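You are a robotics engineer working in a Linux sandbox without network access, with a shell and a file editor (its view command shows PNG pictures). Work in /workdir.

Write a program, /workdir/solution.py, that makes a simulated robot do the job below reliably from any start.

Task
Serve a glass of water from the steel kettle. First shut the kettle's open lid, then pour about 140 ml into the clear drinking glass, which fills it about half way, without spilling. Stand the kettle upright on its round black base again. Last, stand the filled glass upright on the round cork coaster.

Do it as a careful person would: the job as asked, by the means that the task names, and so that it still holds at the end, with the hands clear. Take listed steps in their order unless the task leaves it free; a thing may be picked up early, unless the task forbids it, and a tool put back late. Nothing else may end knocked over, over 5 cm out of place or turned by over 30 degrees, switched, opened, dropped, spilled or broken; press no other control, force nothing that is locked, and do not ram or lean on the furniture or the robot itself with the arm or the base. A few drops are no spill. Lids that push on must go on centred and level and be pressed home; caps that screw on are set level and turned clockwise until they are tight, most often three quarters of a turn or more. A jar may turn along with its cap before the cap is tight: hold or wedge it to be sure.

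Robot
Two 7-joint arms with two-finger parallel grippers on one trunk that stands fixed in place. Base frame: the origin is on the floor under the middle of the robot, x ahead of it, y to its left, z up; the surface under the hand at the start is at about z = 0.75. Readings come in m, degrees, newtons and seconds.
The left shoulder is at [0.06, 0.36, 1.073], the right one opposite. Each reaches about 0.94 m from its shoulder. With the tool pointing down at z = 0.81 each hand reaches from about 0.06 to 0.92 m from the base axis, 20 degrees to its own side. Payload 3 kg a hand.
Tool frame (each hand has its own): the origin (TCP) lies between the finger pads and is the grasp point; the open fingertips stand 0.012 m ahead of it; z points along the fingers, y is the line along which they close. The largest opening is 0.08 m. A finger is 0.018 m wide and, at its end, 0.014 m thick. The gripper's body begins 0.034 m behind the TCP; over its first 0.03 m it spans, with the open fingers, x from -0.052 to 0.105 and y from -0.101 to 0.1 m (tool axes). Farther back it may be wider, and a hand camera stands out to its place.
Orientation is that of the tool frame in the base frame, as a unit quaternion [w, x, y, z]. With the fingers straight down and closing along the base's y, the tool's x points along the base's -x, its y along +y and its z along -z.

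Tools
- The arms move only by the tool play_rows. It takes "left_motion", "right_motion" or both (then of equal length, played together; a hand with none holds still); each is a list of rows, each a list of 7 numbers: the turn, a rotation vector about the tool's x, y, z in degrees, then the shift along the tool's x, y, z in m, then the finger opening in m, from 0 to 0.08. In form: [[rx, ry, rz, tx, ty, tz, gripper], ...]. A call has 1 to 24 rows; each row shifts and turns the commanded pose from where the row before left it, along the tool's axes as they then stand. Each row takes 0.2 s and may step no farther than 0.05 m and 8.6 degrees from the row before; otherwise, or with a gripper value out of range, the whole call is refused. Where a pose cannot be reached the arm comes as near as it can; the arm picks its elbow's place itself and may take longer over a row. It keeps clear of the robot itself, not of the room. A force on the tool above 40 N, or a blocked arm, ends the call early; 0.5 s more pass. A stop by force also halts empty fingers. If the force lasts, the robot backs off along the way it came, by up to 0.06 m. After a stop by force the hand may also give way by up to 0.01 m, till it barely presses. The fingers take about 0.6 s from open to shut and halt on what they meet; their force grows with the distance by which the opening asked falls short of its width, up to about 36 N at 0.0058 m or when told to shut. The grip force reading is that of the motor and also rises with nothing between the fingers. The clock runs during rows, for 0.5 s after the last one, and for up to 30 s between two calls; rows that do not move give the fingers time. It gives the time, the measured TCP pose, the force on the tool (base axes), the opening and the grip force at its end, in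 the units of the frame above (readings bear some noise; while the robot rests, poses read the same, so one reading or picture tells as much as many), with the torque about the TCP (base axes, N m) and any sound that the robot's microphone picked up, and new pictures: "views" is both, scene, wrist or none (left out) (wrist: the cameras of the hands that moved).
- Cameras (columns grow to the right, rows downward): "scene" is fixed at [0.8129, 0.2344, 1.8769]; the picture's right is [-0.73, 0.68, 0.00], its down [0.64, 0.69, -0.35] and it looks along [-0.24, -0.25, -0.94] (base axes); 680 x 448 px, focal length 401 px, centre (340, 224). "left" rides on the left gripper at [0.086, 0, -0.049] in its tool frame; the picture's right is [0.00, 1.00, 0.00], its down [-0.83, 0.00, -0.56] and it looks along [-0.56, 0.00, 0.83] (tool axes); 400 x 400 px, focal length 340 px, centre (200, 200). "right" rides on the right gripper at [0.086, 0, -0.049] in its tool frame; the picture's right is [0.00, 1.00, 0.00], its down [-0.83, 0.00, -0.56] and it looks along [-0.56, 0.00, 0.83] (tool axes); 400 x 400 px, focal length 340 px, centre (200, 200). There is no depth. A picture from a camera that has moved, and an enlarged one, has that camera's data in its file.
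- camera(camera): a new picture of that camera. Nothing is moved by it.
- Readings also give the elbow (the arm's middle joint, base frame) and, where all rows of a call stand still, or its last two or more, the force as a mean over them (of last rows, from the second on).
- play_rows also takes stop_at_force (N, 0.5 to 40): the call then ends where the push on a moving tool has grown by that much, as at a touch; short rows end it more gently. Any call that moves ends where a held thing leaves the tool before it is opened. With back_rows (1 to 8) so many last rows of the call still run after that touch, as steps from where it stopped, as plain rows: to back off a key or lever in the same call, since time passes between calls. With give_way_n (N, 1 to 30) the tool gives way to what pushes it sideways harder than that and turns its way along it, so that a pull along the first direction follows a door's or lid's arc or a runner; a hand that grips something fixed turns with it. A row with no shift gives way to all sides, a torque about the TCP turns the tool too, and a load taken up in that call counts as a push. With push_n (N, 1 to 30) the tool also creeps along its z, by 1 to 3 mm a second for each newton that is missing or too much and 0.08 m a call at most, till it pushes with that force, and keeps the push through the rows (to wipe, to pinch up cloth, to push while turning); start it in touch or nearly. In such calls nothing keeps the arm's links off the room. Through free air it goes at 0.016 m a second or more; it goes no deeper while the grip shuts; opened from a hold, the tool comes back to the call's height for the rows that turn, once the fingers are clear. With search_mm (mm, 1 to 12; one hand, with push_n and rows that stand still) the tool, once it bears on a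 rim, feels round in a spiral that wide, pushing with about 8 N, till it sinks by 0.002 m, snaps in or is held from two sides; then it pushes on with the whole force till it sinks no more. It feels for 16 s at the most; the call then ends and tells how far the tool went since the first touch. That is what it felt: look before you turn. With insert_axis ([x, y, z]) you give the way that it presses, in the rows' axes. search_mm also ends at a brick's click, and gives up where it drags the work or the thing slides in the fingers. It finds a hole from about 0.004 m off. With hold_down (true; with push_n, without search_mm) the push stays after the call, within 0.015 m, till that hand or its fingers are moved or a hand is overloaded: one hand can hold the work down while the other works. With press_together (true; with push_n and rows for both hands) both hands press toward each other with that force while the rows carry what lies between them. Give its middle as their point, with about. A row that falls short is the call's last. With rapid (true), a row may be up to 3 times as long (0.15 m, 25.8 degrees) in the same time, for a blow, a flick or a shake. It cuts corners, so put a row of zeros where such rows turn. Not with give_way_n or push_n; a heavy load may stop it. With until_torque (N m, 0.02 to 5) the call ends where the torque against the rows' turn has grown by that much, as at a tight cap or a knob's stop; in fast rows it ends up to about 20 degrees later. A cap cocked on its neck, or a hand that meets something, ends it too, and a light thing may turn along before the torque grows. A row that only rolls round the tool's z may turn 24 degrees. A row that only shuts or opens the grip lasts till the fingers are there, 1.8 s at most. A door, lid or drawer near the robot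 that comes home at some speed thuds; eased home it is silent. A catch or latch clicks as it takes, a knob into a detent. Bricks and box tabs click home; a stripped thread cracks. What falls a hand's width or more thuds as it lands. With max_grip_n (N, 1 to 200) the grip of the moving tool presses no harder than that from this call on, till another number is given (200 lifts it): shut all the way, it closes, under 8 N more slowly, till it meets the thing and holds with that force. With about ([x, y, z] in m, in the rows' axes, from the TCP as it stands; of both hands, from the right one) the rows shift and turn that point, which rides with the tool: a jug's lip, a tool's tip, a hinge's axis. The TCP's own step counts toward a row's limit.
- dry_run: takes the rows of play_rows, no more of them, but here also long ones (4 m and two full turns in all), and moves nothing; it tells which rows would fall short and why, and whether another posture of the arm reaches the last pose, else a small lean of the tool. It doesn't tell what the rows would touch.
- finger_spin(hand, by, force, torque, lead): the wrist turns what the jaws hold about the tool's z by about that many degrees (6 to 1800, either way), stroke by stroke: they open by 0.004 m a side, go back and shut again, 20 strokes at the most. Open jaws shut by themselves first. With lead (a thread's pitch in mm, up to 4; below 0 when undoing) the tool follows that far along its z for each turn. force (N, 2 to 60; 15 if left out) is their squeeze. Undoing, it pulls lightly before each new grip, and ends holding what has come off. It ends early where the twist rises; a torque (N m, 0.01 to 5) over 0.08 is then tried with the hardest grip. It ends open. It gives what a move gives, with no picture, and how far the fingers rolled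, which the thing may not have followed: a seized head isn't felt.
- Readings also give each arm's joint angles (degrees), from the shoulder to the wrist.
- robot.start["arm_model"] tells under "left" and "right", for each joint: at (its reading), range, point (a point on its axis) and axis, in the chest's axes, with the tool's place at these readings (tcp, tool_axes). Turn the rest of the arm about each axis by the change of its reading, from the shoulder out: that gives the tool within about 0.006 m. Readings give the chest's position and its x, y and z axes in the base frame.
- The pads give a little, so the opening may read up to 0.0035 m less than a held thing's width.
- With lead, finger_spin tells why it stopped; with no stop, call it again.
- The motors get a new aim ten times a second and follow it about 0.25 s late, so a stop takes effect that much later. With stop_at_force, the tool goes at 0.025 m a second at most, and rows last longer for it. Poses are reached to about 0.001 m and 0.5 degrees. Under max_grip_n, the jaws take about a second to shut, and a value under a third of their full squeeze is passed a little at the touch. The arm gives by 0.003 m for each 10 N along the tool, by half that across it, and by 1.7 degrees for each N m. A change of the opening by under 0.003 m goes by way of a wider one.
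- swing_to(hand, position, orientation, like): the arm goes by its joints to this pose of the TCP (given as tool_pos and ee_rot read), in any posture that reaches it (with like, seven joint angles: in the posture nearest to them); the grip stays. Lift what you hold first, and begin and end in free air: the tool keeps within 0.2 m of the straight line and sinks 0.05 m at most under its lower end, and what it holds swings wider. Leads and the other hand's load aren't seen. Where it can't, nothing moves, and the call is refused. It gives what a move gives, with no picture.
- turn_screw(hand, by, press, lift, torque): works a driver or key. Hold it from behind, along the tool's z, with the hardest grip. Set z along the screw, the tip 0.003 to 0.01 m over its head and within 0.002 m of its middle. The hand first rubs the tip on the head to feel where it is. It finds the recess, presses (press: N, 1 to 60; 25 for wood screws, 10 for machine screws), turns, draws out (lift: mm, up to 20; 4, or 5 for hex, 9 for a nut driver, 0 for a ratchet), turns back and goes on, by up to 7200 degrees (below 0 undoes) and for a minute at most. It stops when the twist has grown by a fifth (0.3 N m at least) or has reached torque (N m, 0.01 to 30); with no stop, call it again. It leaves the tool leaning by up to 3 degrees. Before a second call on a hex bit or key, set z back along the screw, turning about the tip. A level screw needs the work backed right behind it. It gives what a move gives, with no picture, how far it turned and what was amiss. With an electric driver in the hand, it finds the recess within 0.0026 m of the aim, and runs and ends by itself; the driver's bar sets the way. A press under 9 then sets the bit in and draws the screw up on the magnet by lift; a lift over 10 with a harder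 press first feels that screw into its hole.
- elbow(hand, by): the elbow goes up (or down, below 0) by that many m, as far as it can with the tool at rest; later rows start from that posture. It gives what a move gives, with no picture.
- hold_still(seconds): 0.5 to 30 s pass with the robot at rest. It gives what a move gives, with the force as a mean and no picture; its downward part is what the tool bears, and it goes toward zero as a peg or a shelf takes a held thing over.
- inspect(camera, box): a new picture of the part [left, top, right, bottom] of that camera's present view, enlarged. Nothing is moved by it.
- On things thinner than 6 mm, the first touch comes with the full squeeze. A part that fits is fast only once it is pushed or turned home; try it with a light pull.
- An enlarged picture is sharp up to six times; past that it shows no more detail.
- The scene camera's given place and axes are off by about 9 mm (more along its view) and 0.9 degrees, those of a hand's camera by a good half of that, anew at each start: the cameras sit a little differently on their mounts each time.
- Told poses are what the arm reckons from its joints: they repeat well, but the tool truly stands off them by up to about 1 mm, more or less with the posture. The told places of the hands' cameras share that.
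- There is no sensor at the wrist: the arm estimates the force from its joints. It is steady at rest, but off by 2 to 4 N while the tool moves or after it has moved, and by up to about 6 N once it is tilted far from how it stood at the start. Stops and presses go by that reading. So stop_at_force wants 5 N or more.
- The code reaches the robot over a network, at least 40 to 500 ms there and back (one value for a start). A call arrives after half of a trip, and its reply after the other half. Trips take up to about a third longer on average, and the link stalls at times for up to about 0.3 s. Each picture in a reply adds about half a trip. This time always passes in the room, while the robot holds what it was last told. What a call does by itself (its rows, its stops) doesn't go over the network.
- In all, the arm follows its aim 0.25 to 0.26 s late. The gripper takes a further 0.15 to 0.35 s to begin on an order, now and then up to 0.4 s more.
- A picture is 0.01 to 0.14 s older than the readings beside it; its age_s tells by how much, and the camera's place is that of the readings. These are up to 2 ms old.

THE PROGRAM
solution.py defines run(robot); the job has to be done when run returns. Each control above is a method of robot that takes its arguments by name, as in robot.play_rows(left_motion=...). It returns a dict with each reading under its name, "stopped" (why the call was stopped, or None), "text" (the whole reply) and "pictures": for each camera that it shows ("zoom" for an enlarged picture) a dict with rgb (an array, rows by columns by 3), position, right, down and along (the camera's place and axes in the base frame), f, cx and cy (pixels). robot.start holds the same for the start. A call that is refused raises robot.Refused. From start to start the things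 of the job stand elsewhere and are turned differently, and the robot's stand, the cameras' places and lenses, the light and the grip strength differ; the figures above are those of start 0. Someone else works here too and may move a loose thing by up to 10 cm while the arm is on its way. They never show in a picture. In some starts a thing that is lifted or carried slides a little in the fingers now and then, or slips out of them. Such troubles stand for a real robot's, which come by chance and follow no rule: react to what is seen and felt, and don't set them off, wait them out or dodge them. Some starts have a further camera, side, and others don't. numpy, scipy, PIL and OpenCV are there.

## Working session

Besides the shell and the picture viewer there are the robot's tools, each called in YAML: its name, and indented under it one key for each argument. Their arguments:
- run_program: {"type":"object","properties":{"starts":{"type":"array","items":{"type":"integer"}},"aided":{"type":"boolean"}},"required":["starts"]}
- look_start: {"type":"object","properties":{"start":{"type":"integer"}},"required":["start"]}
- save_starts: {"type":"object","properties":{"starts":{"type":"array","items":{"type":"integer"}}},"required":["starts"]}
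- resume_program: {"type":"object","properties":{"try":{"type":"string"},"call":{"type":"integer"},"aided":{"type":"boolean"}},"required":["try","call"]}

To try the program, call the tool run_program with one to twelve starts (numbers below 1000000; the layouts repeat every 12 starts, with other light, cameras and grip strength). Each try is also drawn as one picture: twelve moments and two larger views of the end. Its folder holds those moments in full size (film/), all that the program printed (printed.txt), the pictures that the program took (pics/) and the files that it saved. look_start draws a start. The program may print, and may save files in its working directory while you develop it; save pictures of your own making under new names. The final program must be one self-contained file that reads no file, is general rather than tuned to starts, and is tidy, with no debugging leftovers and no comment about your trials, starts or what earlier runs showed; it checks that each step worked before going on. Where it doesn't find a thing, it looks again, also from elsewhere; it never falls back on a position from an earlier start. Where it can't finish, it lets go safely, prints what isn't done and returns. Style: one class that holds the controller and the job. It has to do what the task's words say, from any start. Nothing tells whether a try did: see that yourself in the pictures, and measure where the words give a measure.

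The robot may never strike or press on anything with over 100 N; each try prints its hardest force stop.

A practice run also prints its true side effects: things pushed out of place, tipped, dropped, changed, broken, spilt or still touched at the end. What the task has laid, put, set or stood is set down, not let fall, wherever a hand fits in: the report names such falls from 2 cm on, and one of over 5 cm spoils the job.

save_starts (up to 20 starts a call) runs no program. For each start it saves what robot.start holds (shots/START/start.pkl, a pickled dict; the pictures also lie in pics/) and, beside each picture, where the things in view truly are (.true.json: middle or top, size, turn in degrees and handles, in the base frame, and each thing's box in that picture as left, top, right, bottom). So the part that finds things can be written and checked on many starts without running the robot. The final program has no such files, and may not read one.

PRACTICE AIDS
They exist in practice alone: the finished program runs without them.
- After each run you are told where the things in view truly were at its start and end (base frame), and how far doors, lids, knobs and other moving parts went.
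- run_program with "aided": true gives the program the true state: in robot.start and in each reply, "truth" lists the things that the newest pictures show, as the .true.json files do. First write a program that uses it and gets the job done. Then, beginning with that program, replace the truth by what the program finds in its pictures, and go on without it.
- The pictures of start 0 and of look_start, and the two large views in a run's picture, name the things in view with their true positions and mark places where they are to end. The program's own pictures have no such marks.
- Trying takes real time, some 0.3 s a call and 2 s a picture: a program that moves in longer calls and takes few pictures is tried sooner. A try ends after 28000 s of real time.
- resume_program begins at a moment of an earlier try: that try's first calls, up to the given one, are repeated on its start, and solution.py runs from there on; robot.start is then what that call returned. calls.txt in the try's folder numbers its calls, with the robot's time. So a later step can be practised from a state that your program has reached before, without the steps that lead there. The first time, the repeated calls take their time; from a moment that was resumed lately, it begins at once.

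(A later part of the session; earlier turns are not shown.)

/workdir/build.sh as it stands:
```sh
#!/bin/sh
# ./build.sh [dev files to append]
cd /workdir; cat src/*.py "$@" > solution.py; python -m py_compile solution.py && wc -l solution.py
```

```bash
cd /workdir && grep -v '^ *[0-9.]*       ' runs/035_start52010/trace.txt | sed -n '/serve_glass/,$p' | cut -c1-220
```

```text
 216.9 #133 swing l serve_glass/scan/swing [0.3799, 0.3001, 1.2498] F [1.7, 0.4, -0.9] w 0.08 
 216.9 #134 pic43 left serve_glass/scan 
 220.1 #135 swing l serve_glass/bring_glass/hover/swing [0.56, 0.2451, 1.0099] F [1.7, -0.3, 0.5] w 0.08 
 220.1 #136 pic44 left serve_glass/bring_glass/hover 
 222.0 #137 play_ l serve_glass/bring_glass/hover [0.5946, 0.2467, 0.931] F [1.5, 0.8, 1.2] w 0.08 
 222.0 #138 pic45 left serve_glass/bring_glass/hover 
 224.0 #139 play_ l serve_glass/bring_glass/hover [0.5963, 0.2454, 0.8748] F [0.0, -2.3, 1.0] w 0.08 
 224.0 #140 pic46 left serve_glass/bring_glass/hover 
 227.8 #141 play_ l serve_glass/bring_glass/grasp_glass [0.5953, 0.245, 0.821] F [0.9, -0.3, 0.0] w 0.08 
 230.5 #142 play_ l serve_glass/bring_glass/grasp_glass [0.6403, 0.2448, 0.8207] F [-0.4, -0.9, 0.7] w 0.08 
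 232.7 #143 play_ l serve_glass/bring_glass/grasp_glass/grip [0.6401, 0.244, 0.8206] F [-0.9, -0.8, -0.7] w 0.076 
 234.2 #144 play_ l serve_glass/bring_glass/carry_glass [0.6402, 0.2447, 0.8373] F [2.3, -0.4, -5.5] w 0.076 
 235.6 #145 play_ l serve_glass/bring_glass/carry_glass/shift_glass [0.6152, 0.2443, 0.838] F [1.7, 1.3, -3.9] w 0.076 
 236.9 #146 play_ l serve_glass/bring_glass/carry_glass/shift_glass [0.5905, 0.2447, 0.8379] F [2.0, 0.4, -4.8] w 0.076 
 238.1 #147 play_ l serve_glass/bring_glass/carry_glass/shift_glass [0.5656, 0.2443, 0.8378] F [1.2, 0.9, -5.4] w 0.076 
 239.4 #148 play_ l serve_glass/bring_glass/carry_glass/shift_glass [0.5403, 0.2439, 0.8382] F [2.7, 0.1, -3.0] w 0.076 
 240.7 #149 play_ l serve_glass/bring_glass/carry_glass/shift_glass [0.5155, 0.2444, 0.8373] F [2.0, -1.0, -4.1] w 0.076 
 241.8 #150 play_ l serve_glass/bring_glass/carry_glass/shift_glass [0.5136, 0.2443, 0.8384] F [2.1, 0.1, -2.8] w 0.076 
 243.2 #151 play_ l serve_glass/bring_glass/carry_glass/shift_glass [0.5137, 0.2165, 0.8381] F [1.2, 0.5, -2.7] w 0.076 
 243.2 #152 pic47 left serve_glass/bring_glass/centre_on_coaster 
 246.6 #153 play_ l serve_glass/bring_glass/set_glass_down [0.5138, 0.2172, 0.8268] F [-0.2, 0.6, -1.6] w 0.076 STOP stopped in row 7 (left hand): the force on the tool changed by as much as was asked; the commanded pose
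 248.3 #154 play_ l serve_glass/bring_glass/set_glass_down/release_glass/grip [0.5138, 0.2171, 0.8268] F [1.1, -0.6, 1.4] w 0.08 
 250.3 #155 play_ l serve_glass/bring_glass/set_glass_down/release_glass [0.4688, 0.217, 0.8265] F [2.9, 0.4, 0.5] w 0.08 
 251.8 #156 play_ l serve_glass/bring_glass/set_glass_down/release_glass/rise [0.4689, 0.2168, 0.9394] F [1.5, -0.8, -0.3] w 0.08 
 251.8 #157 pic48 left serve_glass/bring_glass 
 253.7 #158 play_ l serve_glass/bring_glass/rise [0.4692, 0.2167, 0.9696] F [2.1, 0.2, -1.6] w 0.08 
 256.2 #159 swing l let_go/rest/swing [0.3802, 0.3, 1.2507] F [1.9, -0.7, -0.2] w 0.08 
```

```bash
cd /workdir && for s in 52010 5018 5014; do echo "== $s"; sed -n '/scan *$/,/take_kettle/p' runs/035_start$s/trace.txt | grep -v shift_glass | cut -c1-170 | head -62; done
```

```text
== 52010
  45.7 #27 pic8 left scan 
  45.7       find_round rim_score ([0.5724 0.4405 0.75  ] 0.867)
  45.7       find_round cork_score ([0.514  0.2176 0.75  ] 0.660)
  50.0 #28 swing l bring_glass/hover/swing [0.5721, 0.3604, 1.0103] F [1.7, -1.5, -0.2] w 0.08 
  50.0 #29 pic9 left bring_glass/hover 
  50.0       find_round rim_score ([0.5779 0.44   0.75  ] 0.655)
  52.2 #30 play_ l bring_glass/hover [0.5784, 0.3953, 0.9288] F [1.8, -0.3, -0.8] w 0.08 
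  52.2 #31 pic10 left bring_glass/hover 
  52.2       find_round rim_score ([0.5781 0.4406 0.75  ] 0.551)
  54.2 #32 play_ l bring_glass/hover [0.5777, 0.3947, 0.8764] F [1.1, -0.3, -0.3] w 0.08 
  54.2 #33 pic11 left bring_glass/hover 
  54.2       find_round rim_score ([0.5782 0.4407 0.75  ] 0.676)
  58.1 #34 play_ l bring_glass/grasp_glass [0.5786, 0.3958, 0.82] F [1.5, 0.4, 0.5] w 0.08 
  60.8 #35 play_ l bring_glass/grasp_glass [0.5773, 0.441, 0.8215] F [-0.1, -1.7, 1.0] w 0.08 
  63.0 #36 play_ l bring_glass/grasp_glass/grip [0.5772, 0.4409, 0.8215] F [1.1, -2.1, 0.3] w 0.076 
  64.3 #37 play_ l bring_glass/carry_glass [0.577, 0.441, 0.8316] F [1.9, -0.6, -3.3] w 0.076 
  70.5 #41 play_ l bring_glass/set_glass_down [0.6016, 0.3658, 0.8327] F [0.9, -0.7, -0.4] w 0.0771 STOP stopped in row 3 (left hand): the force on the tool changed by as
  72.0 #42 play_ l bring_glass/set_glass_down [0.6016, 0.3658, 0.8327] F [0.5, -1.5, -1.3] w 0.0771 STOP stopped in row 3 (left hand): the force on the tool changed by as
  73.2 #43 play_ l bring_glass/set_glass_down/release_glass/grip [0.6016, 0.3658, 0.8327] F [1.6, -1.8, -1.8] w 0.08 
  75.1 #44 play_ l bring_glass/set_glass_down/release_glass [0.6018, 0.3215, 0.8327] F [1.9, 0.2, 0.3] w 0.08 
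  76.5 #45 play_ l bring_glass/set_glass_down/release_glass/rise [0.6016, 0.3213, 0.9395] F [1.4, -1.2, -1.4] w 0.08 
  76.5 #46 pic12 left bring_glass 
  76.5       find_round rim_score ([0.6018 0.3674 0.75  ] 0.718)
  80.8 #47 swing l bring_glass/hover/swing [0.5217, 0.3671, 1.0099] F [3.0, -2.3, 0.1] w 0.08 
  80.8 #48 pic13 left bring_glass/hover 
  80.8       find_round rim_score ([0.5996 0.3678 0.75  ] 0.926)
  82.8 #49 play_ l bring_glass/hover [0.5539, 0.3682, 0.931] F [1.5, 0.4, 1.5] w 0.08 
  82.8 #50 pic14 left bring_glass/hover 
  82.8       find_round rim_score ([0.5998 0.3681 0.75  ] 0.839)
  84.9 #51 play_ l bring_glass/hover [0.555, 0.3678, 0.8744] F [1.7, 1.1, 0.2] w 0.08 
  84.9 #52 pic15 left bring_glass/hover 
  84.9       find_round rim_score ([0.6079 0.3174 0.75  ] 0.313)
  87.1 #53 play_ l bring_glass/hover/rise [0.555, 0.3679, 0.9698] F [3.2, 1.0, -1.8] w 0.08 
  89.5 #54 swing l bring_glass/hover/scan/swing [0.38, 0.2996, 1.2499] F [1.5, 0.9, -0.8] w 0.08 
  89.5 #55 pic16 left bring_glass/hover/scan 
  89.5       find_round rim_score ([0.6024 0.3168 0.75  ] 0.876)
  92.8 #56 swing l bring_glass/hover/swing [0.5223, 0.3168, 1.0101] F [1.6, -1.1, -0.1] w 0.08 
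  92.8 #57 pic17 left bring_glass/hover 
  92.8       find_round rim_score ([0.6052 0.3167 0.75  ] 0.926)
  94.9 #58 play_ l bring_glass/hover [0.5601, 0.3164, 0.9311] F [1.3, 0.3, 1.4] w 0.08 
  94.9 #59 pic18 left bring_glass/hover 
  94.9       find_round rim_score ([0.6061 0.3168 0.75  ] 0.846)
  96.9 #60 play_ l bring_glass/hover [0.5619, 0.3163, 0.8749] F [1.0, -1.6, 1.7] w 0.08 
  96.9 #61 pic19 left bring_glass/hover 
  96.9       find_round rim_score ([0.6064 0.3165 0.75  ] 0.678)
 100.8 #62 play_ l bring_glass/grasp_glass [0.561, 0.317, 0.8202] F [2.4, 0.8, 1.0] w 0.08 
 103.5 #63 play_ l bring_glass/grasp_glass [0.6061, 0.3162, 0.8202] F [-0.6, -0.3, 0.0] w 0.08 
 105.7 #64 play_ l bring_glass/grasp_glass/grip [0.6063, 0.3161, 0.8203] F [1.0, 0.3, -1.1] w 0.0757 
 107.0 #65 play_ l bring_glass/carry_glass [0.6068, 0.3159, 0.8321] F [2.7, -1.0, -2.0] w 0.0757 
 114.8 #70 play_ l bring_glass/set_glass_down [0.6402, 0.2459, 0.8204] F [1.1, 0.3, -1.7] w 0.0757 STOP stopped in row 7 (left hand): the force on the tool changed by as 
 116.4 #71 play_ l bring_glass/set_glass_down/release_glass/grip [0.6403, 0.2459, 0.8206] F [2.1, -1.1, 1.2] w 0.08 
 118.5 #72 play_ l bring_glass/set_glass_down/release_glass [0.5953, 0.2456, 0.8201] F [1.7, 0.7, -1.5] w 0.08 
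 120.0 #73 play_ l bring_glass/set_glass_down/release_glass/rise [0.5952, 0.2456, 0.9405] F [0.9, 1.2, -0.1] w 0.08 
 120.0 #74 pic20 left bring_glass 
 120.0       find_round rim_score ([0.6398 0.2456 0.75  ] 0.861)
 121.9 #75 play_ l bring_glass/rise [0.5949, 0.2457, 0.9692] F [3.2, 0.9, -2.1] w 0.08 
 125.5 #76 swing l swing [0.5115, 0.3734, 1.0398] F [1.7, 0.8, -0.2] w 0.08 
 127.0 #77 play_ l  [0.5104, 0.3745, 0.9085] F [1.3, -0.9, 0.0] w 0.08 
 128.3 #78 play_ r take_kettle/face_handle/grip [0.3998, -0.5, 1.2002] F [1.9, 1.7, 0.8] w 0.08 
 216.9 #134 pic43 left serve_glass/scan 
 216.9       find_round cork_score ([0.514  0.2174 0.75  ] 0.664)
 220.1 #135 swing l serve_glass/bring_glass/hover/swing [0.56, 0.2451, 1.0099] F [1.7, -0.3, 0.5] w 0.08 
== 5018
  38.5 #27 pic8 left scan 
  38.5       find_round rim_score ([0.5769 0.4415 0.75  ] 0.813)
  38.5       find_round cork_score ([0.5201 0.2163 0.75  ] 0.646)
  42.1 #28 swing l bring_glass/hover/swing [0.5773, 0.3616, 1.0103] F [-1.1, -0.3, -0.8] w 0.0799 
  42.1 #29 pic9 left bring_glass/hover 
  42.1       find_round rim_score ([0.5788 0.4401 0.75  ] 0.588)
  43.6 #30 play_ l bring_glass/hover [0.5788, 0.3948, 0.9301] F [-1.4, 0.4, -1.4] w 0.0799 
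  43.6 #31 pic10 left bring_glass/hover 
  43.6       find_round rim_score ([0.5787 0.44   0.75  ] 0.459)
  45.3 #32 play_ l bring_glass/hover [0.5789, 0.3952, 0.8744] F [-2.6, -0.3, -1.1] w 0.0799 
  45.3 #33 pic11 left bring_glass/hover 
  45.3       find_round rim_score ([0.593  0.3987 0.75  ] 0.291)
  47.0 #34 play_ l bring_glass/hover/rise [0.5784, 0.3951, 0.9702] F [-0.5, 1.7, -1.6] w 0.0799 
  49.7 #35 swing l bring_glass/hover/scan/swing [0.38, 0.2995, 1.25] F [-0.7, 0.0, -1.6] w 0.0799 
  49.7 #36 pic12 left bring_glass/hover/scan 
  49.7       find_round rim_score ([0.517  0.5023 0.75  ] 0.724)
  53.1 #37 swing l bring_glass/hover/swing [0.5164, 0.4224, 1.0101] F [-1.6, -0.4, -0.5] w 0.0799 
  53.1 #38 pic13 left bring_glass/hover 
  53.1       find_round rim_score ([0.5193 0.5014 0.75  ] 0.667)
  54.6 #39 play_ l bring_glass/hover [0.519, 0.4556, 0.9303] F [-3.1, 0.2, 0.8] w 0.0799 
  54.6 #40 pic14 left bring_glass/hover 
  54.6       find_round rim_score ([0.5187 0.5013 0.75  ] 0.771)
  56.1 #41 play_ l bring_glass/hover [0.5194, 0.4571, 0.8745] F [0.2, -0.6, -1.3] w 0.0799 
  56.1 #42 pic15 left bring_glass/hover 
  56.1       find_round rim_score ([0.5188 0.5016 0.75  ] 0.718)
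  59.4 #43 play_ l bring_glass/grasp_glass [0.5188, 0.4567, 0.8214] F [-2.4, -0.1, -2.3] w 0.0799 
  61.9 #44 play_ l bring_glass/grasp_glass [0.5184, 0.501, 0.821] F [-2.0, -1.0, -0.8] w 0.0799 
  63.5 #45 play_ l bring_glass/grasp_glass/grip [0.5185, 0.5012, 0.8211] F [-0.4, -0.8, 0.1] w 0.0751 
  64.8 #46 play_ l bring_glass/carry_glass [0.5182, 0.5014, 0.8317] F [-1.3, 0.6, -1.5] w 0.0751 
  79.3 #58 play_ l bring_glass/set_glass_down [0.644, 0.2439, 0.8213] F [-1.9, 0.8, -2.0] w 0.0751 STOP stopped in row 7 (left hand): the force on the tool changed by as 
  80.8 #59 play_ l bring_glass/set_glass_down/release_glass/grip [0.6441, 0.2439, 0.8215] F [-1.5, 0.3, -0.9] w 0.0799 
  82.6 #60 play_ l bring_glass/set_glass_down/release_glass [0.6437, 0.1989, 0.8211] F [-2.4, -0.7, -1.2] w 0.0799 
  83.9 #61 play_ l bring_glass/set_glass_down/release_glass/rise [0.6434, 0.1982, 0.9397] F [-1.0, 0.3, -1.5] w 0.0799 
  83.9 #62 pic16 left bring_glass 
  83.9       find_round rim_score ([0.6445 0.2437 0.75  ] 0.807)
  85.2 #63 play_ l bring_glass/rise [0.6436, 0.1987, 0.9702] F [-0.4, -1.0, -1.5] w 0.0799 
  90.6 #64 swing l swing [0.5164, 0.3723, 1.0389] F [-0.7, -1.1, 0.4] w 0.0799 
  91.9 #65 play_ l  [0.5158, 0.3717, 0.9098] F [-0.3, -1.4, 1.6] w 0.0799 
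  93.0 #66 play_ r take_kettle/face_handle/grip [0.3999, -0.4999, 1.1998] F [0.2, -0.8, -0.6] w 0.0799 
 169.7 #122 pic39 left serve_glass/scan 
 169.7       find_round cork_score ([0.5201 0.216  0.75  ] 0.646)
 172.7 #123 swing l serve_glass/bring_glass/hover/swing [0.5642, 0.2432, 1.0097] F [-1.3, -2.3, -0.2] w 0.0799 
 172.7 #124 pic40 left serve_glass/bring_glass/hover 
 172.7       find_round rim_score ([0.6435 0.2441 0.75  ] 0.916)
 174.2 #125 play_ l serve_glass/bring_glass/hover [0.5992, 0.2449, 0.9312] F [-1.8, 1.5, -1.2] w 0.0799 
 174.2 #126 pic41 left serve_glass/bring_glass/hover 
 174.2       find_round rim_score ([0.6433 0.2443 0.75  ] 0.871)
 175.8 #127 play_ l serve_glass/bring_glass/hover [0.5981, 0.2444, 0.8739] F [-0.6, -0.3, -1.2] w 0.0799 
 175.8 #128 pic42 left serve_glass/bring_glass/hover 
 175.8       find_round rim_score ([0.6435 0.2452 0.75  ] 0.622)
 179.0 #129 play_ l serve_glass/bring_glass/grasp_glass [0.5984, 0.2448, 0.8217] F [-2.4, -0.4, -1.0] w 0.0799 
 181.4 #130 play_ l serve_glass/bring_glass/grasp_glass [0.6432, 0.2457, 0.8208] F [-1.1, -0.1, -2.5] w 0.0799 
 183.1 #131 play_ l serve_glass/bring_glass/grasp_glass/grip [0.6433, 0.2452, 0.8209] F [-0.8, 0.0, 0.4] w 0.0758 
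 184.4 #132 play_ l serve_glass/bring_glass/carry_glass [0.6436, 0.246, 0.8374] F [-0.8, -0.2, -4.9] w 0.0758 
 190.8 #139 pic43 left serve_glass/bring_glass/centre_on_coaster 
 190.8       find_round cork_score ([0.5185 0.2162 0.75  ] 0.445)
 193.2 #140 play_ l serve_glass/bring_glass/set_glass_down [0.5198, 0.2167, 0.8272] F [-0.9, -0.2, -3.7] w 0.0758 
 194.5 #141 play_ l serve_glass/bring_glass/set_glass_down/release_glass/grip [0.5199, 0.2167, 0.8258] F [-1.5, -0.3, -1.5] w 0.0799 
 196.4 #142 play_ l serve_glass/bring_glass/set_glass_down/release_glass [0.4745, 0.2162, 0.827] F [-0.6, 0.8, -0.1] w 0.0799 
 197.7 #143 play_ l serve_glass/bring_glass/set_glass_down/release_glass/rise [0.4759, 0.2163, 0.941] F [-2.2, -1.0, -1.9] w 0.0799 
 197.7 #144 pic44 left serve_glass/bring_glass 
 197.7       find_round cork_score ([0.5182 0.2161 0.75  ] 0.493)
== 5014
  36.9 #27 pic8 left scan 
  36.9       find_round rim_score ([0.4972 0.2562 0.75  ] 0.756)
  36.9       find_round cork_score ([0.5131 0.1039 0.75  ] 0.627)
  39.7 #28 swing l bring_glass/hover/swing [0.4174, 0.2565, 1.0098] F [-1.0, 2.0, -2.1] w 0.0796 
  39.7 #29 pic9 left bring_glass/hover 
  39.7       find_round rim_score ([0.4974 0.2567 0.75  ] 0.863)
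  41.0 #30 play_ l bring_glass/hover [0.4518, 0.2568, 0.9303] F [-2.1, 0.9, -0.8] w 0.0796 
  41.0 #31 pic10 left bring_glass/hover 
  41.0       find_round rim_score ([0.4975 0.2566 0.75  ] 0.800)
  42.3 #32 play_ l bring_glass/hover [0.4529, 0.2564, 0.8749] F [-1.7, 1.7, -1.5] w 0.0796 
  42.3 #33 pic11 left bring_glass/hover 
  42.3       find_round rim_score ([0.4728 0.2808 0.75  ] 0.148)
  43.8 #34 play_ l bring_glass/hover/rise [0.4523, 0.2561, 0.9702] F [-1.2, 0.4, -1.4] w 0.0796 
  46.0 #35 swing l bring_glass/hover/scan/swing [0.3799, 0.2997, 1.25] F [-0.8, 1.3, 0.0] w 0.0796 
  46.0 #36 pic12 left bring_glass/hover/scan 
  46.0       find_round rim_score ([0.5633 0.2262 0.75  ] 0.765)
  48.8 #37 swing l bring_glass/hover/swing [0.4838, 0.2261, 1.0102] F [-1.3, 2.2, 0.3] w 0.0796 
  48.8 #38 pic13 left bring_glass/hover 
  48.8       find_round rim_score ([0.5633 0.2268 0.75  ] 0.887)
  50.1 #39 play_ l bring_glass/hover [0.5174, 0.2265, 0.9297] F [-0.1, 2.2, -0.3] w 0.0796 
  50.1 #40 pic14 left bring_glass/hover 
  50.1       find_round rim_score ([0.5637 0.2268 0.75  ] 0.835)
  51.4 #41 play_ l bring_glass/hover [0.5191, 0.2276, 0.8748] F [-0.7, 1.3, -0.5] w 0.0796 
  51.4 #42 pic15 left bring_glass/hover 
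  51.4       find_round rim_score ([0.5643 0.2274 0.75  ] 0.605)
  54.5 #43 play_ l bring_glass/grasp_glass [0.5192, 0.2274, 0.8212] F [-0.4, 2.2, 0.3] w 0.0796 
  56.9 #44 play_ l bring_glass/grasp_glass [0.5643, 0.2275, 0.8218] F [-0.3, 0.1, 0.1] w 0.0796 
  58.3 #45 play_ l bring_glass/grasp_glass/grip [0.5644, 0.2272, 0.8218] F [0.2, 0.8, -0.6] w 0.0748 
  59.3 #46 play_ l bring_glass/carry_glass [0.564, 0.2275, 0.8315] F [0.4, -0.3, -3.5] w 0.0748 
  66.3 #52 play_ l bring_glass/set_glass_down [0.6421, 0.1964, 0.8217] F [-2.3, 1.5, 2.3] w 0.0748 
  68.1 #53 play_ l bring_glass/set_glass_down/release_glass/grip [0.6419, 0.1964, 0.8218] F [-0.6, 1.3, 0.3] w 0.0801 
  69.7 #54 play_ l bring_glass/set_glass_down/release_glass [0.5972, 0.1973, 0.82] F [-0.2, 2.1, -1.5] w 0.0801 
  70.9 #55 play_ l bring_glass/set_glass_down/release_glass/rise [0.5969, 0.1971, 0.9402] F [0.1, 0.4, -1.7] w 0.0801 
  70.9 #56 pic16 left bring_glass 
  70.9       find_round rim_score ([0.64   0.1967 0.75  ] 0.851)
  72.0 #57 play_ l bring_glass/rise [0.5973, 0.197, 0.9695] F [0.3, 1.8, -2.4] w 0.0801 
  75.2 #58 swing l swing [0.5122, 0.3247, 1.039] F [-0.3, 2.7, -1.1] w 0.0801 
  76.5 #59 play_ l  [0.5118, 0.3259, 0.909] F [-1.2, 2.3, -0.8] w 0.0801 
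  77.5 #60 play_ r take_kettle/face_handle/grip [0.4001, -0.5, 1.1997] F [1.2, -1.4, -1.7] w 0.0801 
 144.8 #114 pic38 left serve_glass/scan 
 144.8       find_round cork_score ([0.5134 0.1037 0.75  ] 0.625)
 147.4 #115 swing l serve_glass/bring_glass/hover/swing [0.5601, 0.1969, 1.0094] F [-0.3, 1.7, -1.5] w 0.0801 
 147.4 #116 pic39 left serve_glass/bring_glass/hover 
 147.4       find_round rim_score ([0.6409 0.1968 0.75  ] 0.868)
 148.7 #117 play_ l serve_glass/bring_glass/hover [0.5959, 0.1972, 0.9311] F [-2.0, 1.8, -0.9] w 0.0801 
 148.7 #118 pic40 left serve_glass/bring_glass/hover 
 148.7       find_round rim_score ([0.6408 0.1974 0.75  ] 0.791)
 150.1 #119 play_ l serve_glass/bring_glass/hover [0.5955, 0.1965, 0.8744] F [-1.6, 1.2, -0.4] w 0.0801 
 150.1 #120 pic41 left serve_glass/bring_glass/hover 
 150.1       find_round rim_score ([0.6407 0.1973 0.75  ] 0.529)
 153.2 #121 play_ l serve_glass/bring_glass/grasp_glass [0.596, 0.1977, 0.8214] F [-0.3, 1.9, -0.6] w 0.0801 
 155.5 #122 play_ l serve_glass/bring_glass/grasp_glass [0.6412, 0.197, 0.8208] F [-1.1, 2.3, -0.7] w 0.0801 
 157.1 #123 play_ l serve_glass/bring_glass/grasp_glass/grip [0.6411, 0.1967, 0.8208] F [0.3, 2.4, 0.2] w 0.0746 
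 158.3 #124 play_ l serve_glass/bring_glass/carry_glass [0.641, 0.1976, 0.8383] F [-1.3, 1.7, -5.3] w 0.0746 
 168.3 #135 pic42 left serve_glass/bring_glass/centre_on_coaster 
 168.3       find_round cork_score ([0.513  0.1052 0.75  ] 0.425)
 170.8 #136 play_ l serve_glass/bring_glass/set_glass_down [0.514, 0.1038, 0.8272] F [-0.3, 2.0, -3.9] w 0.0746 STOP stopped in row 7 (left hand): the force on the tool c
 172.0 #137 play_ l serve_glass/bring_glass/set_glass_down/release_glass/grip [0.5141, 0.1038, 0.8273] F [-0.4, 1.7, -0.6] w 0.0801 
 173.8 #138 play_ l serve_glass/bring_glass/set_glass_down/release_glass [0.4685, 0.1029, 0.827] F [-0.6, 2.5, 0.4] w 0.0801 
 175.0 #139 play_ l serve_glass/bring_glass/set_glass_down/release_glass/rise [0.4685, 0.1042, 0.9392] F [-0.8, 0.7, -1.1] w 0.0801 
 175.0 #140 pic43 left serve_glass/bring_glass 
 175.0       find_round cork_score ([0.5124 0.1047 0.75  ] 0.496)
```

```bash
cd /workdir && ./build.sh && awk 'length>120' solution.py | wc -l && grep -n -i -E "pickle|open\(|truth|trace|_say|debug|todo:" solution.py; python -m pyflakes solution.py 2>&1 | head; md5sum solution.py; cp solution.py dev/final_candidate2.py; python - <<'E'
import random,glob
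used={int(p.split('start')[-1].split('_')[0]) for p in glob.glob('/workdir/runs/*start*') if p.split('start')[-1].split('_')[0].isdigit()}
random.seed(20261224)
for b in range(3):
    out=[]
    for r in range(12):
        while True:
            s=random.randrange(1000,999000)
            if s%12==r and s not in used: break
        used.add(s); out.append(s)
    random.shuffle(out); print(out)
E
```

```text
1204 solution.py
0
python3.13: No module named pyflakes
13f870c8c58520d59f243dc8b37b14de  solution.py
[970305, 778609, 280051, 403108, 714960, 122430, 87554, 765275, 625695, 215369, 278170, 237548]
[431720, 212961, 103810, 501555, 931937, 830599, 689390, 773665, 247079, 881560, 177390, 76368]
[506694, 299908, 469501, 443744, 408975, 3059, 101374, 616922, 229713, 280512, 329263, 598565]
```

run_program:
  starts: [970305,778609,280051,403108,714960,122430,87554,765275,625695,215369,278170,237548]

```text
start 970305: the program ran to its end; ended at 175 s after 137 calls; force stops 0; side effects: none; picture: runs/036_start970305/film.png
truly, at the start (base frame, m): kettle lid middle [0.832, 0.001, 0.996], turned to 79.9 degrees (shut 0.0, open 80.0); kettle middle [0.832, 0.008, 0.858], turned -93.0 degrees; glass middle [0.712, 0.269, 0.8], turned -56.0 degrees; coaster top [0.348, 0.093, 0.756], turned 0.0 degrees; hair dryer middle [0.81, 0.474, 1.168], turned -89.0 degrees; hair dryer lead middle [0.773, 0.542, 1.217]; coiled cord middle [0.773, 0.491, 1.014]; spray trigger middle [0.686, -0.23, 0.917], turned to -0.0 degrees (shut 0.0, open 20.0); kettle switch middle [0.828, -0.066, 0.947], turned to 0.0 degrees (shut 0.0, open 14.0); spray bottle middle [0.665, -0.236, 0.853], turned -165.0 degrees
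truly, at the end (base frame, m): kettle lid middle [0.834, 0.038, 0.942], turned to -0.0 degrees (shut 0.0, open 80.0); kettle middle [0.834, 0.011, 0.858], turned -90.0 degrees; glass middle [0.352, 0.094, 0.806], turned -55.0 degrees
truly, parts that move: kettle lid turns from 0 (shut) to 80 (open) degrees: 79.9 at the start, -0 to 79.9 on the way, -0 at the end; spray trigger turns from 0 (shut) to 20 (open) degrees: -0 at the start, -0 to -0 on the way, -0 at the end; kettle switch turns from 0 (shut) to 14 (open) degrees: 0 at the start, 0 to 0 on the way, 0 at the end; kettle socket switch turns from 0 (shut) to 14 (open) degrees: 14 at the start, 14 to 14 on the way, 14 at the end; left desk drawer slides from 0 (shut) to 350 (open) mm: 0 at the start, 0 to 0 on the way, 0 at the end
Served about 135 ml.

start 778609: the program ran to its end; ended at 229 s after 141 calls; force stops 0; side effects: none; picture: runs/036_start778609/film.png
truly, at the start (base frame, m): kettle lid middle [0.882, 0.001, 0.996], turned to 79.9 degrees (shut 0.0, open 80.0); kettle middle [0.882, 0.008, 0.858], turned -93.0 degrees; glass middle [0.576, -0.026, 0.8], turned 12.0 degrees; coaster top [0.399, 0.196, 0.756], turned -74.0 degrees; wall socket switch middle [0.469, 0.541, 1.076], turned to 0.0 degrees (shut 0.0, open 14.0); coiled cord middle [0.823, 0.491, 1.014]; spray trigger middle [0.736, -0.23, 0.917], turned to -0.0 degrees (shut 0.0, open 20.0); spray bottle middle [0.715, -0.236, 0.853], turned -165.0 degrees; kettle switch middle [0.878, -0.066, 0.947], turned to 0.0 degrees (shut 0.0, open 14.0)
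truly, at the end (base frame, m): kettle lid middle [0.883, 0.04, 0.942], turned to -0.0 degrees (shut 0.0, open 80.0); kettle middle [0.882, 0.013, 0.858], turned -91.0 degrees; glass middle [0.4, 0.195, 0.806], turned 12.0 degrees; wall socket switch middle [0.469, 0.541, 1.076], turned to 0.0 degrees (shut 0.0, open 14.0)
truly, parts that move: kettle lid turns from 0 (shut) to 80 (open) degrees: 79.9 at the start, -0 to 79.9 on the way, -0 at the end; wall socket switch turns from 0 (shut) to 14 (open) degrees: 0 at the start, 0 to 0 on the way, 0 at the end; spray trigger turns from 0 (shut) to 20 (open) degrees: -0 at the start, -0 to -0 on the way, -0 at the end; kettle switch turns from 0 (shut) to 14 (open) degrees: 0 at the start, 0 to 0 on the way, 0 at the end; kettle socket switch turns from 0 (shut) to 14 (open) degrees: 14 at the start, 14 to 14 on the way, 14 at the end; left desk drawer slides from 0 (shut) to 350 (open) mm: 0 at the start, 0 to 0 on the way, 0 at the end; middle desk drawer slides from 0 (shut) to 350 (open) mm: 0 at the start, 0 to 0 on the way, 0 at the end
Served about 137 ml.

start 280051: the program ran to its end; ended at 270 s after 146 calls; force stops 0; side effects: none; picture: runs/036_start280051/film.png
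truly, at the start (base frame, m): kettle lid middle [0.832, 0.001, 0.996], turned to 79.9 degrees (shut 0.0, open 80.0); kettle middle [0.832, 0.008, 0.858], turned -93.0 degrees; glass middle [0.464, 0.186, 0.8], turned 104.0 degrees; coaster top [0.432, -0.272, 0.756], turned -36.0 degrees; spray trigger middle [0.686, -0.23, 0.917], turned to -0.0 degrees (shut 0.0, open 20.0); kettle switch middle [0.828, -0.066, 0.947], turned to 0.0 degrees (shut 0.0, open 14.0); spray bottle middle [0.665, -0.236, 0.853], turned -165.0 degrees
truly, at the end (base frame, m): kettle lid middle [0.831, 0.039, 0.942], turned to -0.0 degrees (shut 0.0, open 80.0); kettle middle [0.831, 0.012, 0.858], turned -91.0 degrees; glass middle [0.432, -0.273, 0.806], turned 104.0 degrees
truly, parts that move: kettle lid turns from 0 (shut) to 80 (open) degrees: 79.9 at the start, -0 to 79.9 on the way, -0 at the end; spray trigger turns from 0 (shut) to 20 (open) degrees: -0 at the start, -0 to -0 on the way, -0 at the end; kettle switch turns from 0 (shut) to 14 (open) degrees: 0 at the start, 0 to 0 on the way, 0 at the end; kettle socket switch turns from 0 (shut) to 14 (open) degrees: 14 at the start, 14 to 14 on the way, 14 at the end; left desk drawer slides from 0 (shut) to 350 (open) mm: 0 at the start, 0 to 0 on the way, 0 at the end; middle desk drawer slides from 0 (shut) to 350 (open) mm: 0 at the start, 0 to 0 on the way, 0 at the end
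Served about 142 ml.

start 403108: the program ran to its end; ended at 185 s after 147 calls; force stops 0; side effects: none; picture: runs/036_start403108/film.png
truly, at the start (base frame, m): kettle lid middle [0.832, 0.001, 0.996], turned to 79.9 degrees (shut 0.0, open 80.0); kettle middle [0.832, 0.008, 0.858], turned -93.0 degrees; glass middle [0.46, 0.268, 0.8], turned 42.0 degrees; coaster top [0.362, 0.011, 0.756], turned -163.0 degrees; spray trigger middle [0.686, -0.23, 0.917], turned to -0.0 degrees (shut 0.0, open 20.0); kettle switch middle [0.828, -0.066, 0.947], turned to 0.0 degrees (shut 0.0, open 14.0); hair dryer middle [0.81, 0.474, 1.168], turned -89.0 degrees; coiled cord middle [0.773, 0.491, 1.014]; spray bottle middle [0.665, -0.236, 0.853], turned -165.0 degrees; red cloth middle [0.682, -0.131, 0.761], its own corners [[0.625, -0.186, 0.756], [0.609, -0.174, 0.757], [0.744, -0.171, 0.759], [0.758, -0.164, 0.756]], 43% lying open
truly, at the end (base frame, m): kettle lid middle [0.831, 0.04, 0.942], turned to -0.0 degrees (shut 0.0, open 80.0); kettle middle [0.829, 0.012, 0.858], turned -93.0 degrees; glass middle [0.36, 0.011, 0.806], turned 42.0 degrees; coaster top [0.362, 0.011, 0.756], turned -163.0 degrees
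truly, parts that move: kettle lid turns from 0 (shut) to 80 (open) degrees: 79.9 at the start, -0 to 79.9 on the way, -0 at the end; spray trigger turns from 0 (shut) to 20 (open) degrees: -0 at the start, -0 to -0 on the way, -0 at the end; kettle switch turns from 0 (shut) to 14 (open) degrees: 0 at the start, 0 to 0 on the way, 0 at the end; kettle socket switch turns from 0 (shut) to 14 (open) degrees: 14 at the start, 14 to 14 on the way, 14 at the end; left desk drawer slides from 0 (shut) to 350 (open) mm: 0 at the start, 0 to 0 on the way, 0 at the end
Served about 146 ml.

start 714960: the program ran to its end; ended at 218 s after 164 calls; force stops 0; side effects: none; picture: runs/036_start714960/film.png
truly, at the start (base frame, m): kettle lid middle [0.832, 0.051, 0.996], turned to 79.9 degrees (shut 0.0, open 80.0); kettle middle [0.832, 0.058, 0.858], turned -93.0 degrees; glass middle [0.755, 0.38, 0.8], turned 98.0 degrees; coaster top [0.35, -0.117, 0.756], turned 128.0 degrees; spray trigger middle [0.686, -0.18, 0.917], turned to -0.0 degrees (shut 0.0, open 20.0); kettle switch middle [0.828, -0.016, 0.947], turned to 0.0 degrees (shut 0.0, open 14.0); hair dryer middle [0.81, 0.524, 1.168], turned -89.0 degrees; hair dryer lead middle [0.773, 0.592, 1.217]; spray bottle middle [0.665, -0.186, 0.853], turned -165.0 degrees; coiled cord middle [0.773, 0.541, 1.014]
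truly, at the end (base frame, m): kettle lid middle [0.831, 0.088, 0.942], turned to -0.0 degrees (shut 0.0, open 80.0); kettle middle [0.831, 0.061, 0.858], turned -91.0 degrees; glass middle [0.349, -0.117, 0.806], turned 98.0 degrees; coaster top [0.35, -0.117, 0.756], turned 128.0 degrees
truly, parts that move: kettle lid turns from 0 (shut) to 80 (open) degrees: 79.9 at the start, -0 to 79.9 on the way, -0 at the end; spray trigger turns from 0 (shut) to 20 (open) degrees: -0 at the start, -0 to -0 on the way, -0 at the end; kettle switch turns from 0 (shut) to 14 (open) degrees: 0 at the start, 0 to 0 on the way, 0 at the end; kettle socket switch turns from 0 (shut) to 14 (open) degrees: 14 at the start, 14 to 14 on the way, 14 at the end; left desk drawer slides from 0 (shut) to 350 (open) mm: 0 at the start, 0 to 0 on the way, 0 at the end; middle desk drawer slides from 0 (shut) to 350 (open) mm: 0 at the start, 0 to 0 on the way, 0 at the end
Served about 150 ml.

start 122430: the program ran to its end; ended at 236 s after 153 calls; force stops 0; side effects: none; picture: runs/036_start122430/film.png
truly, at the start (base frame, m): kettle lid middle [0.882, 0.001, 0.996], turned to 79.9 degrees (shut 0.0, open 80.0); kettle middle [0.882, 0.008, 0.858], turned -93.0 degrees; glass middle [0.432, 0.281, 0.8], turned -147.0 degrees; coaster top [0.39, -0.136, 0.756], turned -9.0 degrees; spray trigger middle [0.736, -0.23, 0.917], turned to -0.0 degrees (shut 0.0, open 20.0); hair dryer middle [0.86, 0.474, 1.168], turned -89.0 degrees; hair dryer lead middle [0.823, 0.542, 1.217]; kettle switch middle [0.878, -0.066, 0.947], turned to 0.0 degrees (shut 0.0, open 14.0); coiled cord middle [0.823, 0.491, 1.014]; spray bottle middle [0.715, -0.236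, 0.853], turned -165.0 degrees
truly, at the end (base frame, m): kettle lid middle [0.881, 0.039, 0.942], turned to -0.0 degrees (shut 0.0, open 80.0); kettle middle [0.881, 0.012, 0.858], turned -91.0 degrees; glass middle [0.392, -0.136, 0.806], turned -147.0 degrees
truly, parts that move: kettle lid turns from 0 (shut) to 80 (open) degrees: 79.9 at the start, -0 to 79.9 on the way, -0 at the end; spray trigger turns from 0 (shut) to 20 (open) degrees: -0 at the start, -0 to -0 on the way, -0 at the end; kettle switch turns from 0 (shut) to 14 (open) degrees: 0 at the start, 0 to 0 on the way, 0 at the end; kettle socket switch turns from 0 (shut) to 14 (open) degrees: 14 at the start, 14 to 14 on the way, 14 at the end; left desk drawer slides from 0 (shut) to 350 (open) mm: 0 at the start, 0 to 0 on the way, 0 at the end; middle desk drawer slides from 0 (shut) to 350 (open) mm: 0 at the start, 0 to 0 on the way, 0 at the end
Served about 145 ml.

start 87554: the program ran to its end; ended at 174 s after 144 calls; force stops 0; side effects: none; picture: runs/036_start87554/film.png
truly, at the start (base frame, m): kettle lid middle [0.832, 0.051, 0.996], turned to 79.9 degrees (shut 0.0, open 80.0); kettle middle [0.832, 0.058, 0.858], turned -93.0 degrees; glass middle [0.577, 0.441, 0.8], turned 5.0 degrees; coaster top [0.519, 0.217, 0.756], turned -156.0 degrees; spray trigger middle [0.686, -0.18, 0.917], turned to -0.0 degrees (shut 0.0, open 20.0); hair dryer middle [0.81, 0.524, 1.168], turned -89.0 degrees; kettle switch middle [0.828, -0.016, 0.947], turned to 0.0 degrees (shut 0.0, open 14.0); coiled cord middle [0.773, 0.541, 1.014]; spray bottle middle [0.665, -0.186, 0.853], turned -165.0 degrees; red cloth middle [0.682, -0.081, 0.761],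 its own corners [[0.625, -0.136, 0.756], [0.609, -0.124, 0.757], [0.744, -0.121, 0.759], [0.758, -0.114, 0.756]], 43% lying open; tray middle [0.71, -0.117, 0.759], turned -93.0 degrees
truly, at the end (base frame, m): kettle lid middle [0.834, 0.086, 0.942], turned to -0.0 degrees (shut 0.0, open 80.0); kettle middle [0.835, 0.058, 0.858], turned -88.0 degrees; glass middle [0.518, 0.217, 0.806], turned 12.0 degrees
truly, parts that move: kettle lid turns from 0 (shut) to 80 (open) degrees: 79.9 at the start, -0 to 79.9 on the way, -0 at the end; spray trigger turns from 0 (shut) to 20 (open) degrees: -0 at the start, -0 to -0 on the way, -0 at the end; kettle switch turns from 0 (shut) to 14 (open) degrees: 0 at the start, 0 to 0 on the way, 0 at the end; kettle socket switch turns from 0 (shut) to 14 (open) degrees: 14 at the start, 14 to 14 on the way, 14 at the end; left desk drawer slides from 0 (shut) to 350 (open) mm: 0 at the start, 0 to 0 on the way, 0 at the end
Served about 150 ml.

start 765275: the program ran to its end; ended at 186 s after 143 calls; force stops 0; side effects: none; picture: runs/036_start765275/film.png
truly, at the start (base frame, m): kettle lid middle [0.832, 0.001, 0.996], turned to 79.9 degrees (shut 0.0, open 80.0); kettle middle [0.832, 0.008, 0.858], turned -93.0 degrees; glass middle [0.639, 0.432, 0.8], turned -120.0 degrees; coaster top [0.39, 0.104, 0.756], turned 172.0 degrees; spray trigger middle [0.686, -0.23, 0.917], turned to -0.0 degrees (shut 0.0, open 20.0); wall socket switch middle [0.419, 0.541, 1.076], turned to 0.0 degrees (shut 0.0, open 14.0); kettle switch middle [0.828, -0.066, 0.947], turned to 0.0 degrees (shut 0.0, open 14.0); spray bottle middle [0.665, -0.236, 0.853], turned -165.0 degrees; red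 cloth middle [0.682, -0.131, 0.761], its own corners [[0.625, -0.186, 0.756], [0.609, -0.174, 0.757], [0.744, -0.171, 0.759], [0.758, -0.164, 0.756]], 43% lying open; tray middle [0.71, -0.167, 0.759], turned -93.0 degrees; coiled cord middle [0.773, 0.491, 1.014]; hair dryer middle [0.81, 0.474, 1.168], turned -89.0 degrees; hair dryer lead middle [0.773, 0.542, 1.217]; coaster middle [0.39, 0.104, 0.753], turned 172.0 degrees
truly, at the end (base frame, m): kettle lid middle [0.832, 0.036, 0.942], turned to -0.0 degrees (shut 0.0, open 80.0); kettle middle [0.833, 0.009, 0.858], turned -89.0 degrees; glass middle [0.392, 0.103, 0.806], turned -120.0 degrees; wall socket switch middle [0.419, 0.541, 1.076], turned to 0.0 degrees (shut 0.0, open 14.0)
truly, parts that move: kettle lid turns from 0 (shut) to 80 (open) degrees: 79.9 at the start, -0 to 79.9 on the way, -0 at the end; spray trigger turns from 0 (shut) to 20 (open) degrees: -0 at the start, -0 to -0 on the way, -0 at the end; wall socket switch turns from 0 (shut) to 14 (open) degrees: 0 at the start, 0 to 0 on the way, 0 at the end; kettle switch turns from 0 (shut) to 14 (open) degrees: 0 at the start, 0 to 0 on the way, 0 at the end; kettle socket switch turns from 0 (shut) to 14 (open) degrees: 14 at the start, 14 to 14 on the way, 14 at the end; left desk drawer slides from 0 (shut) to 350 (open) mm: 0 at the start, 0 to 0 on the way, 0 at the end
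Served about 148 ml.

start 625695: the program ran to its end; ended at 173 s after 142 calls; force stops 0; side effects: none; picture: runs/036_start625695/film.png
truly, at the start (base frame, m): kettle lid middle [0.782, 0.001, 0.996], turned to 79.9 degrees (shut 0.0, open 80.0); kettle middle [0.782, 0.008, 0.858], turned -93.0 degrees; glass middle [0.503, 0.398, 0.8], turned 148.0 degrees; coaster top [0.367, 0.161, 0.756], turned 43.0 degrees; spray trigger middle [0.636, -0.23, 0.917], turned to -0.0 degrees (shut 0.0, open 20.0); kettle switch middle [0.778, -0.066, 0.947], turned to 0.0 degrees (shut 0.0, open 14.0); coiled cord middle [0.723, 0.491, 1.014]; coaster middle [0.367, 0.161, 0.753], turned 43.0 degrees; spray bottle middle [0.615, -0.236, 0.853], turned -165.0 degrees; red cloth middle [0.632, -0.131, 0.761], its own corners [[0.575, -0.186, 0.756], [0.559, -0.174, 0.757], [0.694, -0.171, 0.759], [0.708, -0.164, 0.756]], 43% lying open
truly, at the end (base frame, m): kettle lid middle [0.782, 0.038, 0.942], turned to -0.0 degrees (shut 0.0, open 80.0); kettle middle [0.782, 0.011, 0.858], turned -89.0 degrees; glass middle [0.365, 0.159, 0.806], turned 119.0 degrees
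truly, parts that move: kettle lid turns from 0 (shut) to 80 (open) degrees: 79.9 at the start, -0 to 79.9 on the way, -0 at the end; spray trigger turns from 0 (shut) to 20 (open) degrees: -0 at the start, -0 to -0 on the way, -0 at the end; kettle switch turns from 0 (shut) to 14 (open) degrees: 0 at the start, 0 to 0 on the way, 0 at the end; kettle socket switch turns from 0 (shut) to 14 (open) degrees: 14 at the start, 14 to 14 on the way, 14 at the end
Served about 152 ml.

start 215369: the program ran to its end; ended at 202 s after 156 calls; force stops 0; side effects: none; picture: runs/036_start215369/film.png
truly, at the start (base frame, m): kettle lid middle [0.882, 0.001, 0.996], turned to 79.9 degrees (shut 0.0, open 80.0); kettle middle [0.882, 0.008, 0.858], turned -93.0 degrees; glass middle [0.496, 0.009, 0.8], turned 168.0 degrees; coaster top [0.462, -0.205, 0.756], turned 145.0 degrees; spray trigger middle [0.736, -0.23, 0.917], turned to -0.0 degrees (shut 0.0, open 20.0); spray bottle middle [0.715, -0.236, 0.853], turned -165.0 degrees; kettle switch middle [0.878, -0.066, 0.947], turned to 0.0 degrees (shut 0.0, open 14.0); coaster middle [0.462, -0.205, 0.753], turned 145.0 degrees; red cloth middle [0.732, -0.131, 0.761], its own corners [[0.675, -0.186, 0.756], [0.659, -0.175, 0.757], [0.794, -0.171, 0.759], [0.808, -0.164, 0.756]], 43% lying open; tray middle [0.76, -0.167, 0.759], turned -93.0 degrees
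truly, at the end (base frame, m): kettle lid middle [0.884, 0.038, 0.942], turned to -0.0 degrees (shut 0.0, open 80.0); kettle middle [0.884, 0.011, 0.858], turned -90.0 degrees; glass middle [0.462, -0.205, 0.806], turned 167.0 degrees; coaster top [0.462, -0.205, 0.756], turned 145.0 degrees
truly, parts that move: kettle lid turns from 0 (shut) to 80 (open) degrees: 79.9 at the start, -0 to 79.9 on the way, -0 at the end; spray trigger turns from 0 (shut) to 20 (open) degrees: -0 at the start, -0 to -0 on the way, -0 at the end; kettle switch turns from 0 (shut) to 14 (open) degrees: 0 at the start, 0 to 0 on the way, 0 at the end; kettle socket switch turns from 0 (shut) to 14 (open) degrees: 14 at the start, 14 to 14 on the way, 14 at the end; left desk drawer slides from 0 (shut) to 350 (open) mm: 0 at the start, 0 to 0 on the way, 0 at the end; middle desk drawer slides from 0 (shut) to 350 (open) mm: 0 at the start, 0 to 0 on the way, 0 at the end
Served about 152 ml.

start 278170: the program ran to its end; ended at 179 s after 137 calls; force stops 0; side effects: none; picture: runs/036_start278170/film.png
truly, at the start (base frame, m): kettle lid middle [0.832, 0.001, 0.996], turned to 79.9 degrees (shut 0.0, open 80.0); kettle middle [0.832, 0.008, 0.858], turned -93.0 degrees; glass middle [0.499, 0.256, 0.8], turned -149.0 degrees; coaster top [0.515, 0.104, 0.756], turned -66.0 degrees; hair dryer middle [0.81, 0.474, 1.168], turned -89.0 degrees; coiled cord middle [0.773, 0.491, 1.014]; hair dryer lead middle [0.773, 0.542, 1.217]; wall socket switch middle [0.419, 0.541, 1.076], turned to 0.0 degrees (shut 0.0, open 14.0); spray trigger middle [0.686, -0.23, 0.917], turned to -0.0 degrees (shut 0.0, open 20.0); kettle switch middle [0.828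, -0.066, 0.947], turned to 0.0 degrees (shut 0.0, open 14.0)
truly, at the end (base frame, m): kettle lid middle [0.834, 0.039, 0.942], turned to -0.0 degrees (shut 0.0, open 80.0); kettle middle [0.834, 0.012, 0.858], turned -90.0 degrees; glass middle [0.515, 0.105, 0.806], turned -150.0 degrees; coaster top [0.515, 0.104, 0.756], turned -66.0 degrees
truly, parts that move: kettle lid turns from 0 (shut) to 80 (open) degrees: 79.9 at the start, -0 to 79.9 on the way, -0 at the end; wall socket switch turns from 0 (shut) to 14 (open) degrees: 0 at the start, 0 to 0 on the way, 0 at the end; spray trigger turns from 0 (shut) to 20 (open) degrees: -0 at the start, -0 to -0 on the way, -0 at the end; kettle switch turns from 0 (shut) to 14 (open) degrees: 0 at the start, 0 to 0 on the way, 0 at the end; kettle socket switch turns from 0 (shut) to 14 (open) degrees: 14 at the start, 14 to 14 on the way, 14 at the end; left desk drawer slides from 0 (shut) to 350 (open) mm: 0 at the start, 0 to 0 on the way, 0 at the end
Served about 145 ml.

start 237548: the program ran to its end; ended at 189 s after 147 calls; force stops 0; side effects: none; picture: runs/036_start237548/film.png
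truly, at the start (base frame, m): kettle lid middle [0.832, 0.001, 0.996], turned to 79.9 degrees (shut 0.0, open 80.0); kettle middle [0.832, 0.008, 0.858], turned -93.0 degrees; glass middle [0.755, 0.3, 0.8], turned 35.0 degrees; coaster top [0.464, -0.107, 0.756], turned 115.0 degrees; spray trigger middle [0.686, -0.23, 0.917], turned to -0.0 degrees (shut 0.0, open 20.0); coiled cord middle [0.773, 0.491, 1.014]; kettle switch middle [0.828, -0.066, 0.947], turned to 0.0 degrees (shut 0.0, open 14.0); wall socket switch middle [0.419, 0.541, 1.076], turned to 0.0 degrees (shut 0.0, open 14.0); spray bottle middle [0.665, -0.236, 0.853], turned -165.0 degrees; red cloth middle [0.682, -0.131, 0.761], its own corners [[0.625, -0.186, 0.756], [0.609, -0.174, 0.757], [0.744, -0.171, 0.759], [0.758, -0.164, 0.756]], 43% lying open; tray middle [0.71, -0.167, 0.759], turned -93.0 degrees
truly, at the end (base frame, m): kettle lid middle [0.831, 0.036, 0.942], turned to -0.0 degrees (shut 0.0, open 80.0); kettle middle [0.83, 0.009, 0.858], turned -92.0 degrees; glass middle [0.463, -0.108, 0.806], turned 36.0 degrees; wall socket switch middle [0.419, 0.541, 1.076], turned to 0.0 degrees (shut 0.0, open 14.0)
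truly, parts that move: kettle lid turns from 0 (shut) to 80 (open) degrees: 79.9 at the start, -0 to 79.9 on the way, -0 at the end; spray trigger turns from 0 (shut) to 20 (open) degrees: -0 at the start, -0 to -0 on the way, -0 at the end; kettle switch turns from 0 (shut) to 14 (open) degrees: 0 at the start, 0 to 0 on the way, 0 at the end; wall socket switch turns from 0 (shut) to 14 (open) degrees: 0 at the start, 0 to 0 on the way, 0 at the end; kettle socket switch turns from 0 (shut) to 14 (open) degrees: 14 at the start, 14 to 14 on the way, 14 at the end; left desk drawer slides from 0 (shut) to 350 (open) mm: 0 at the start, 0 to 0 on the way, 0 at the end
Served about 145 ml.
```

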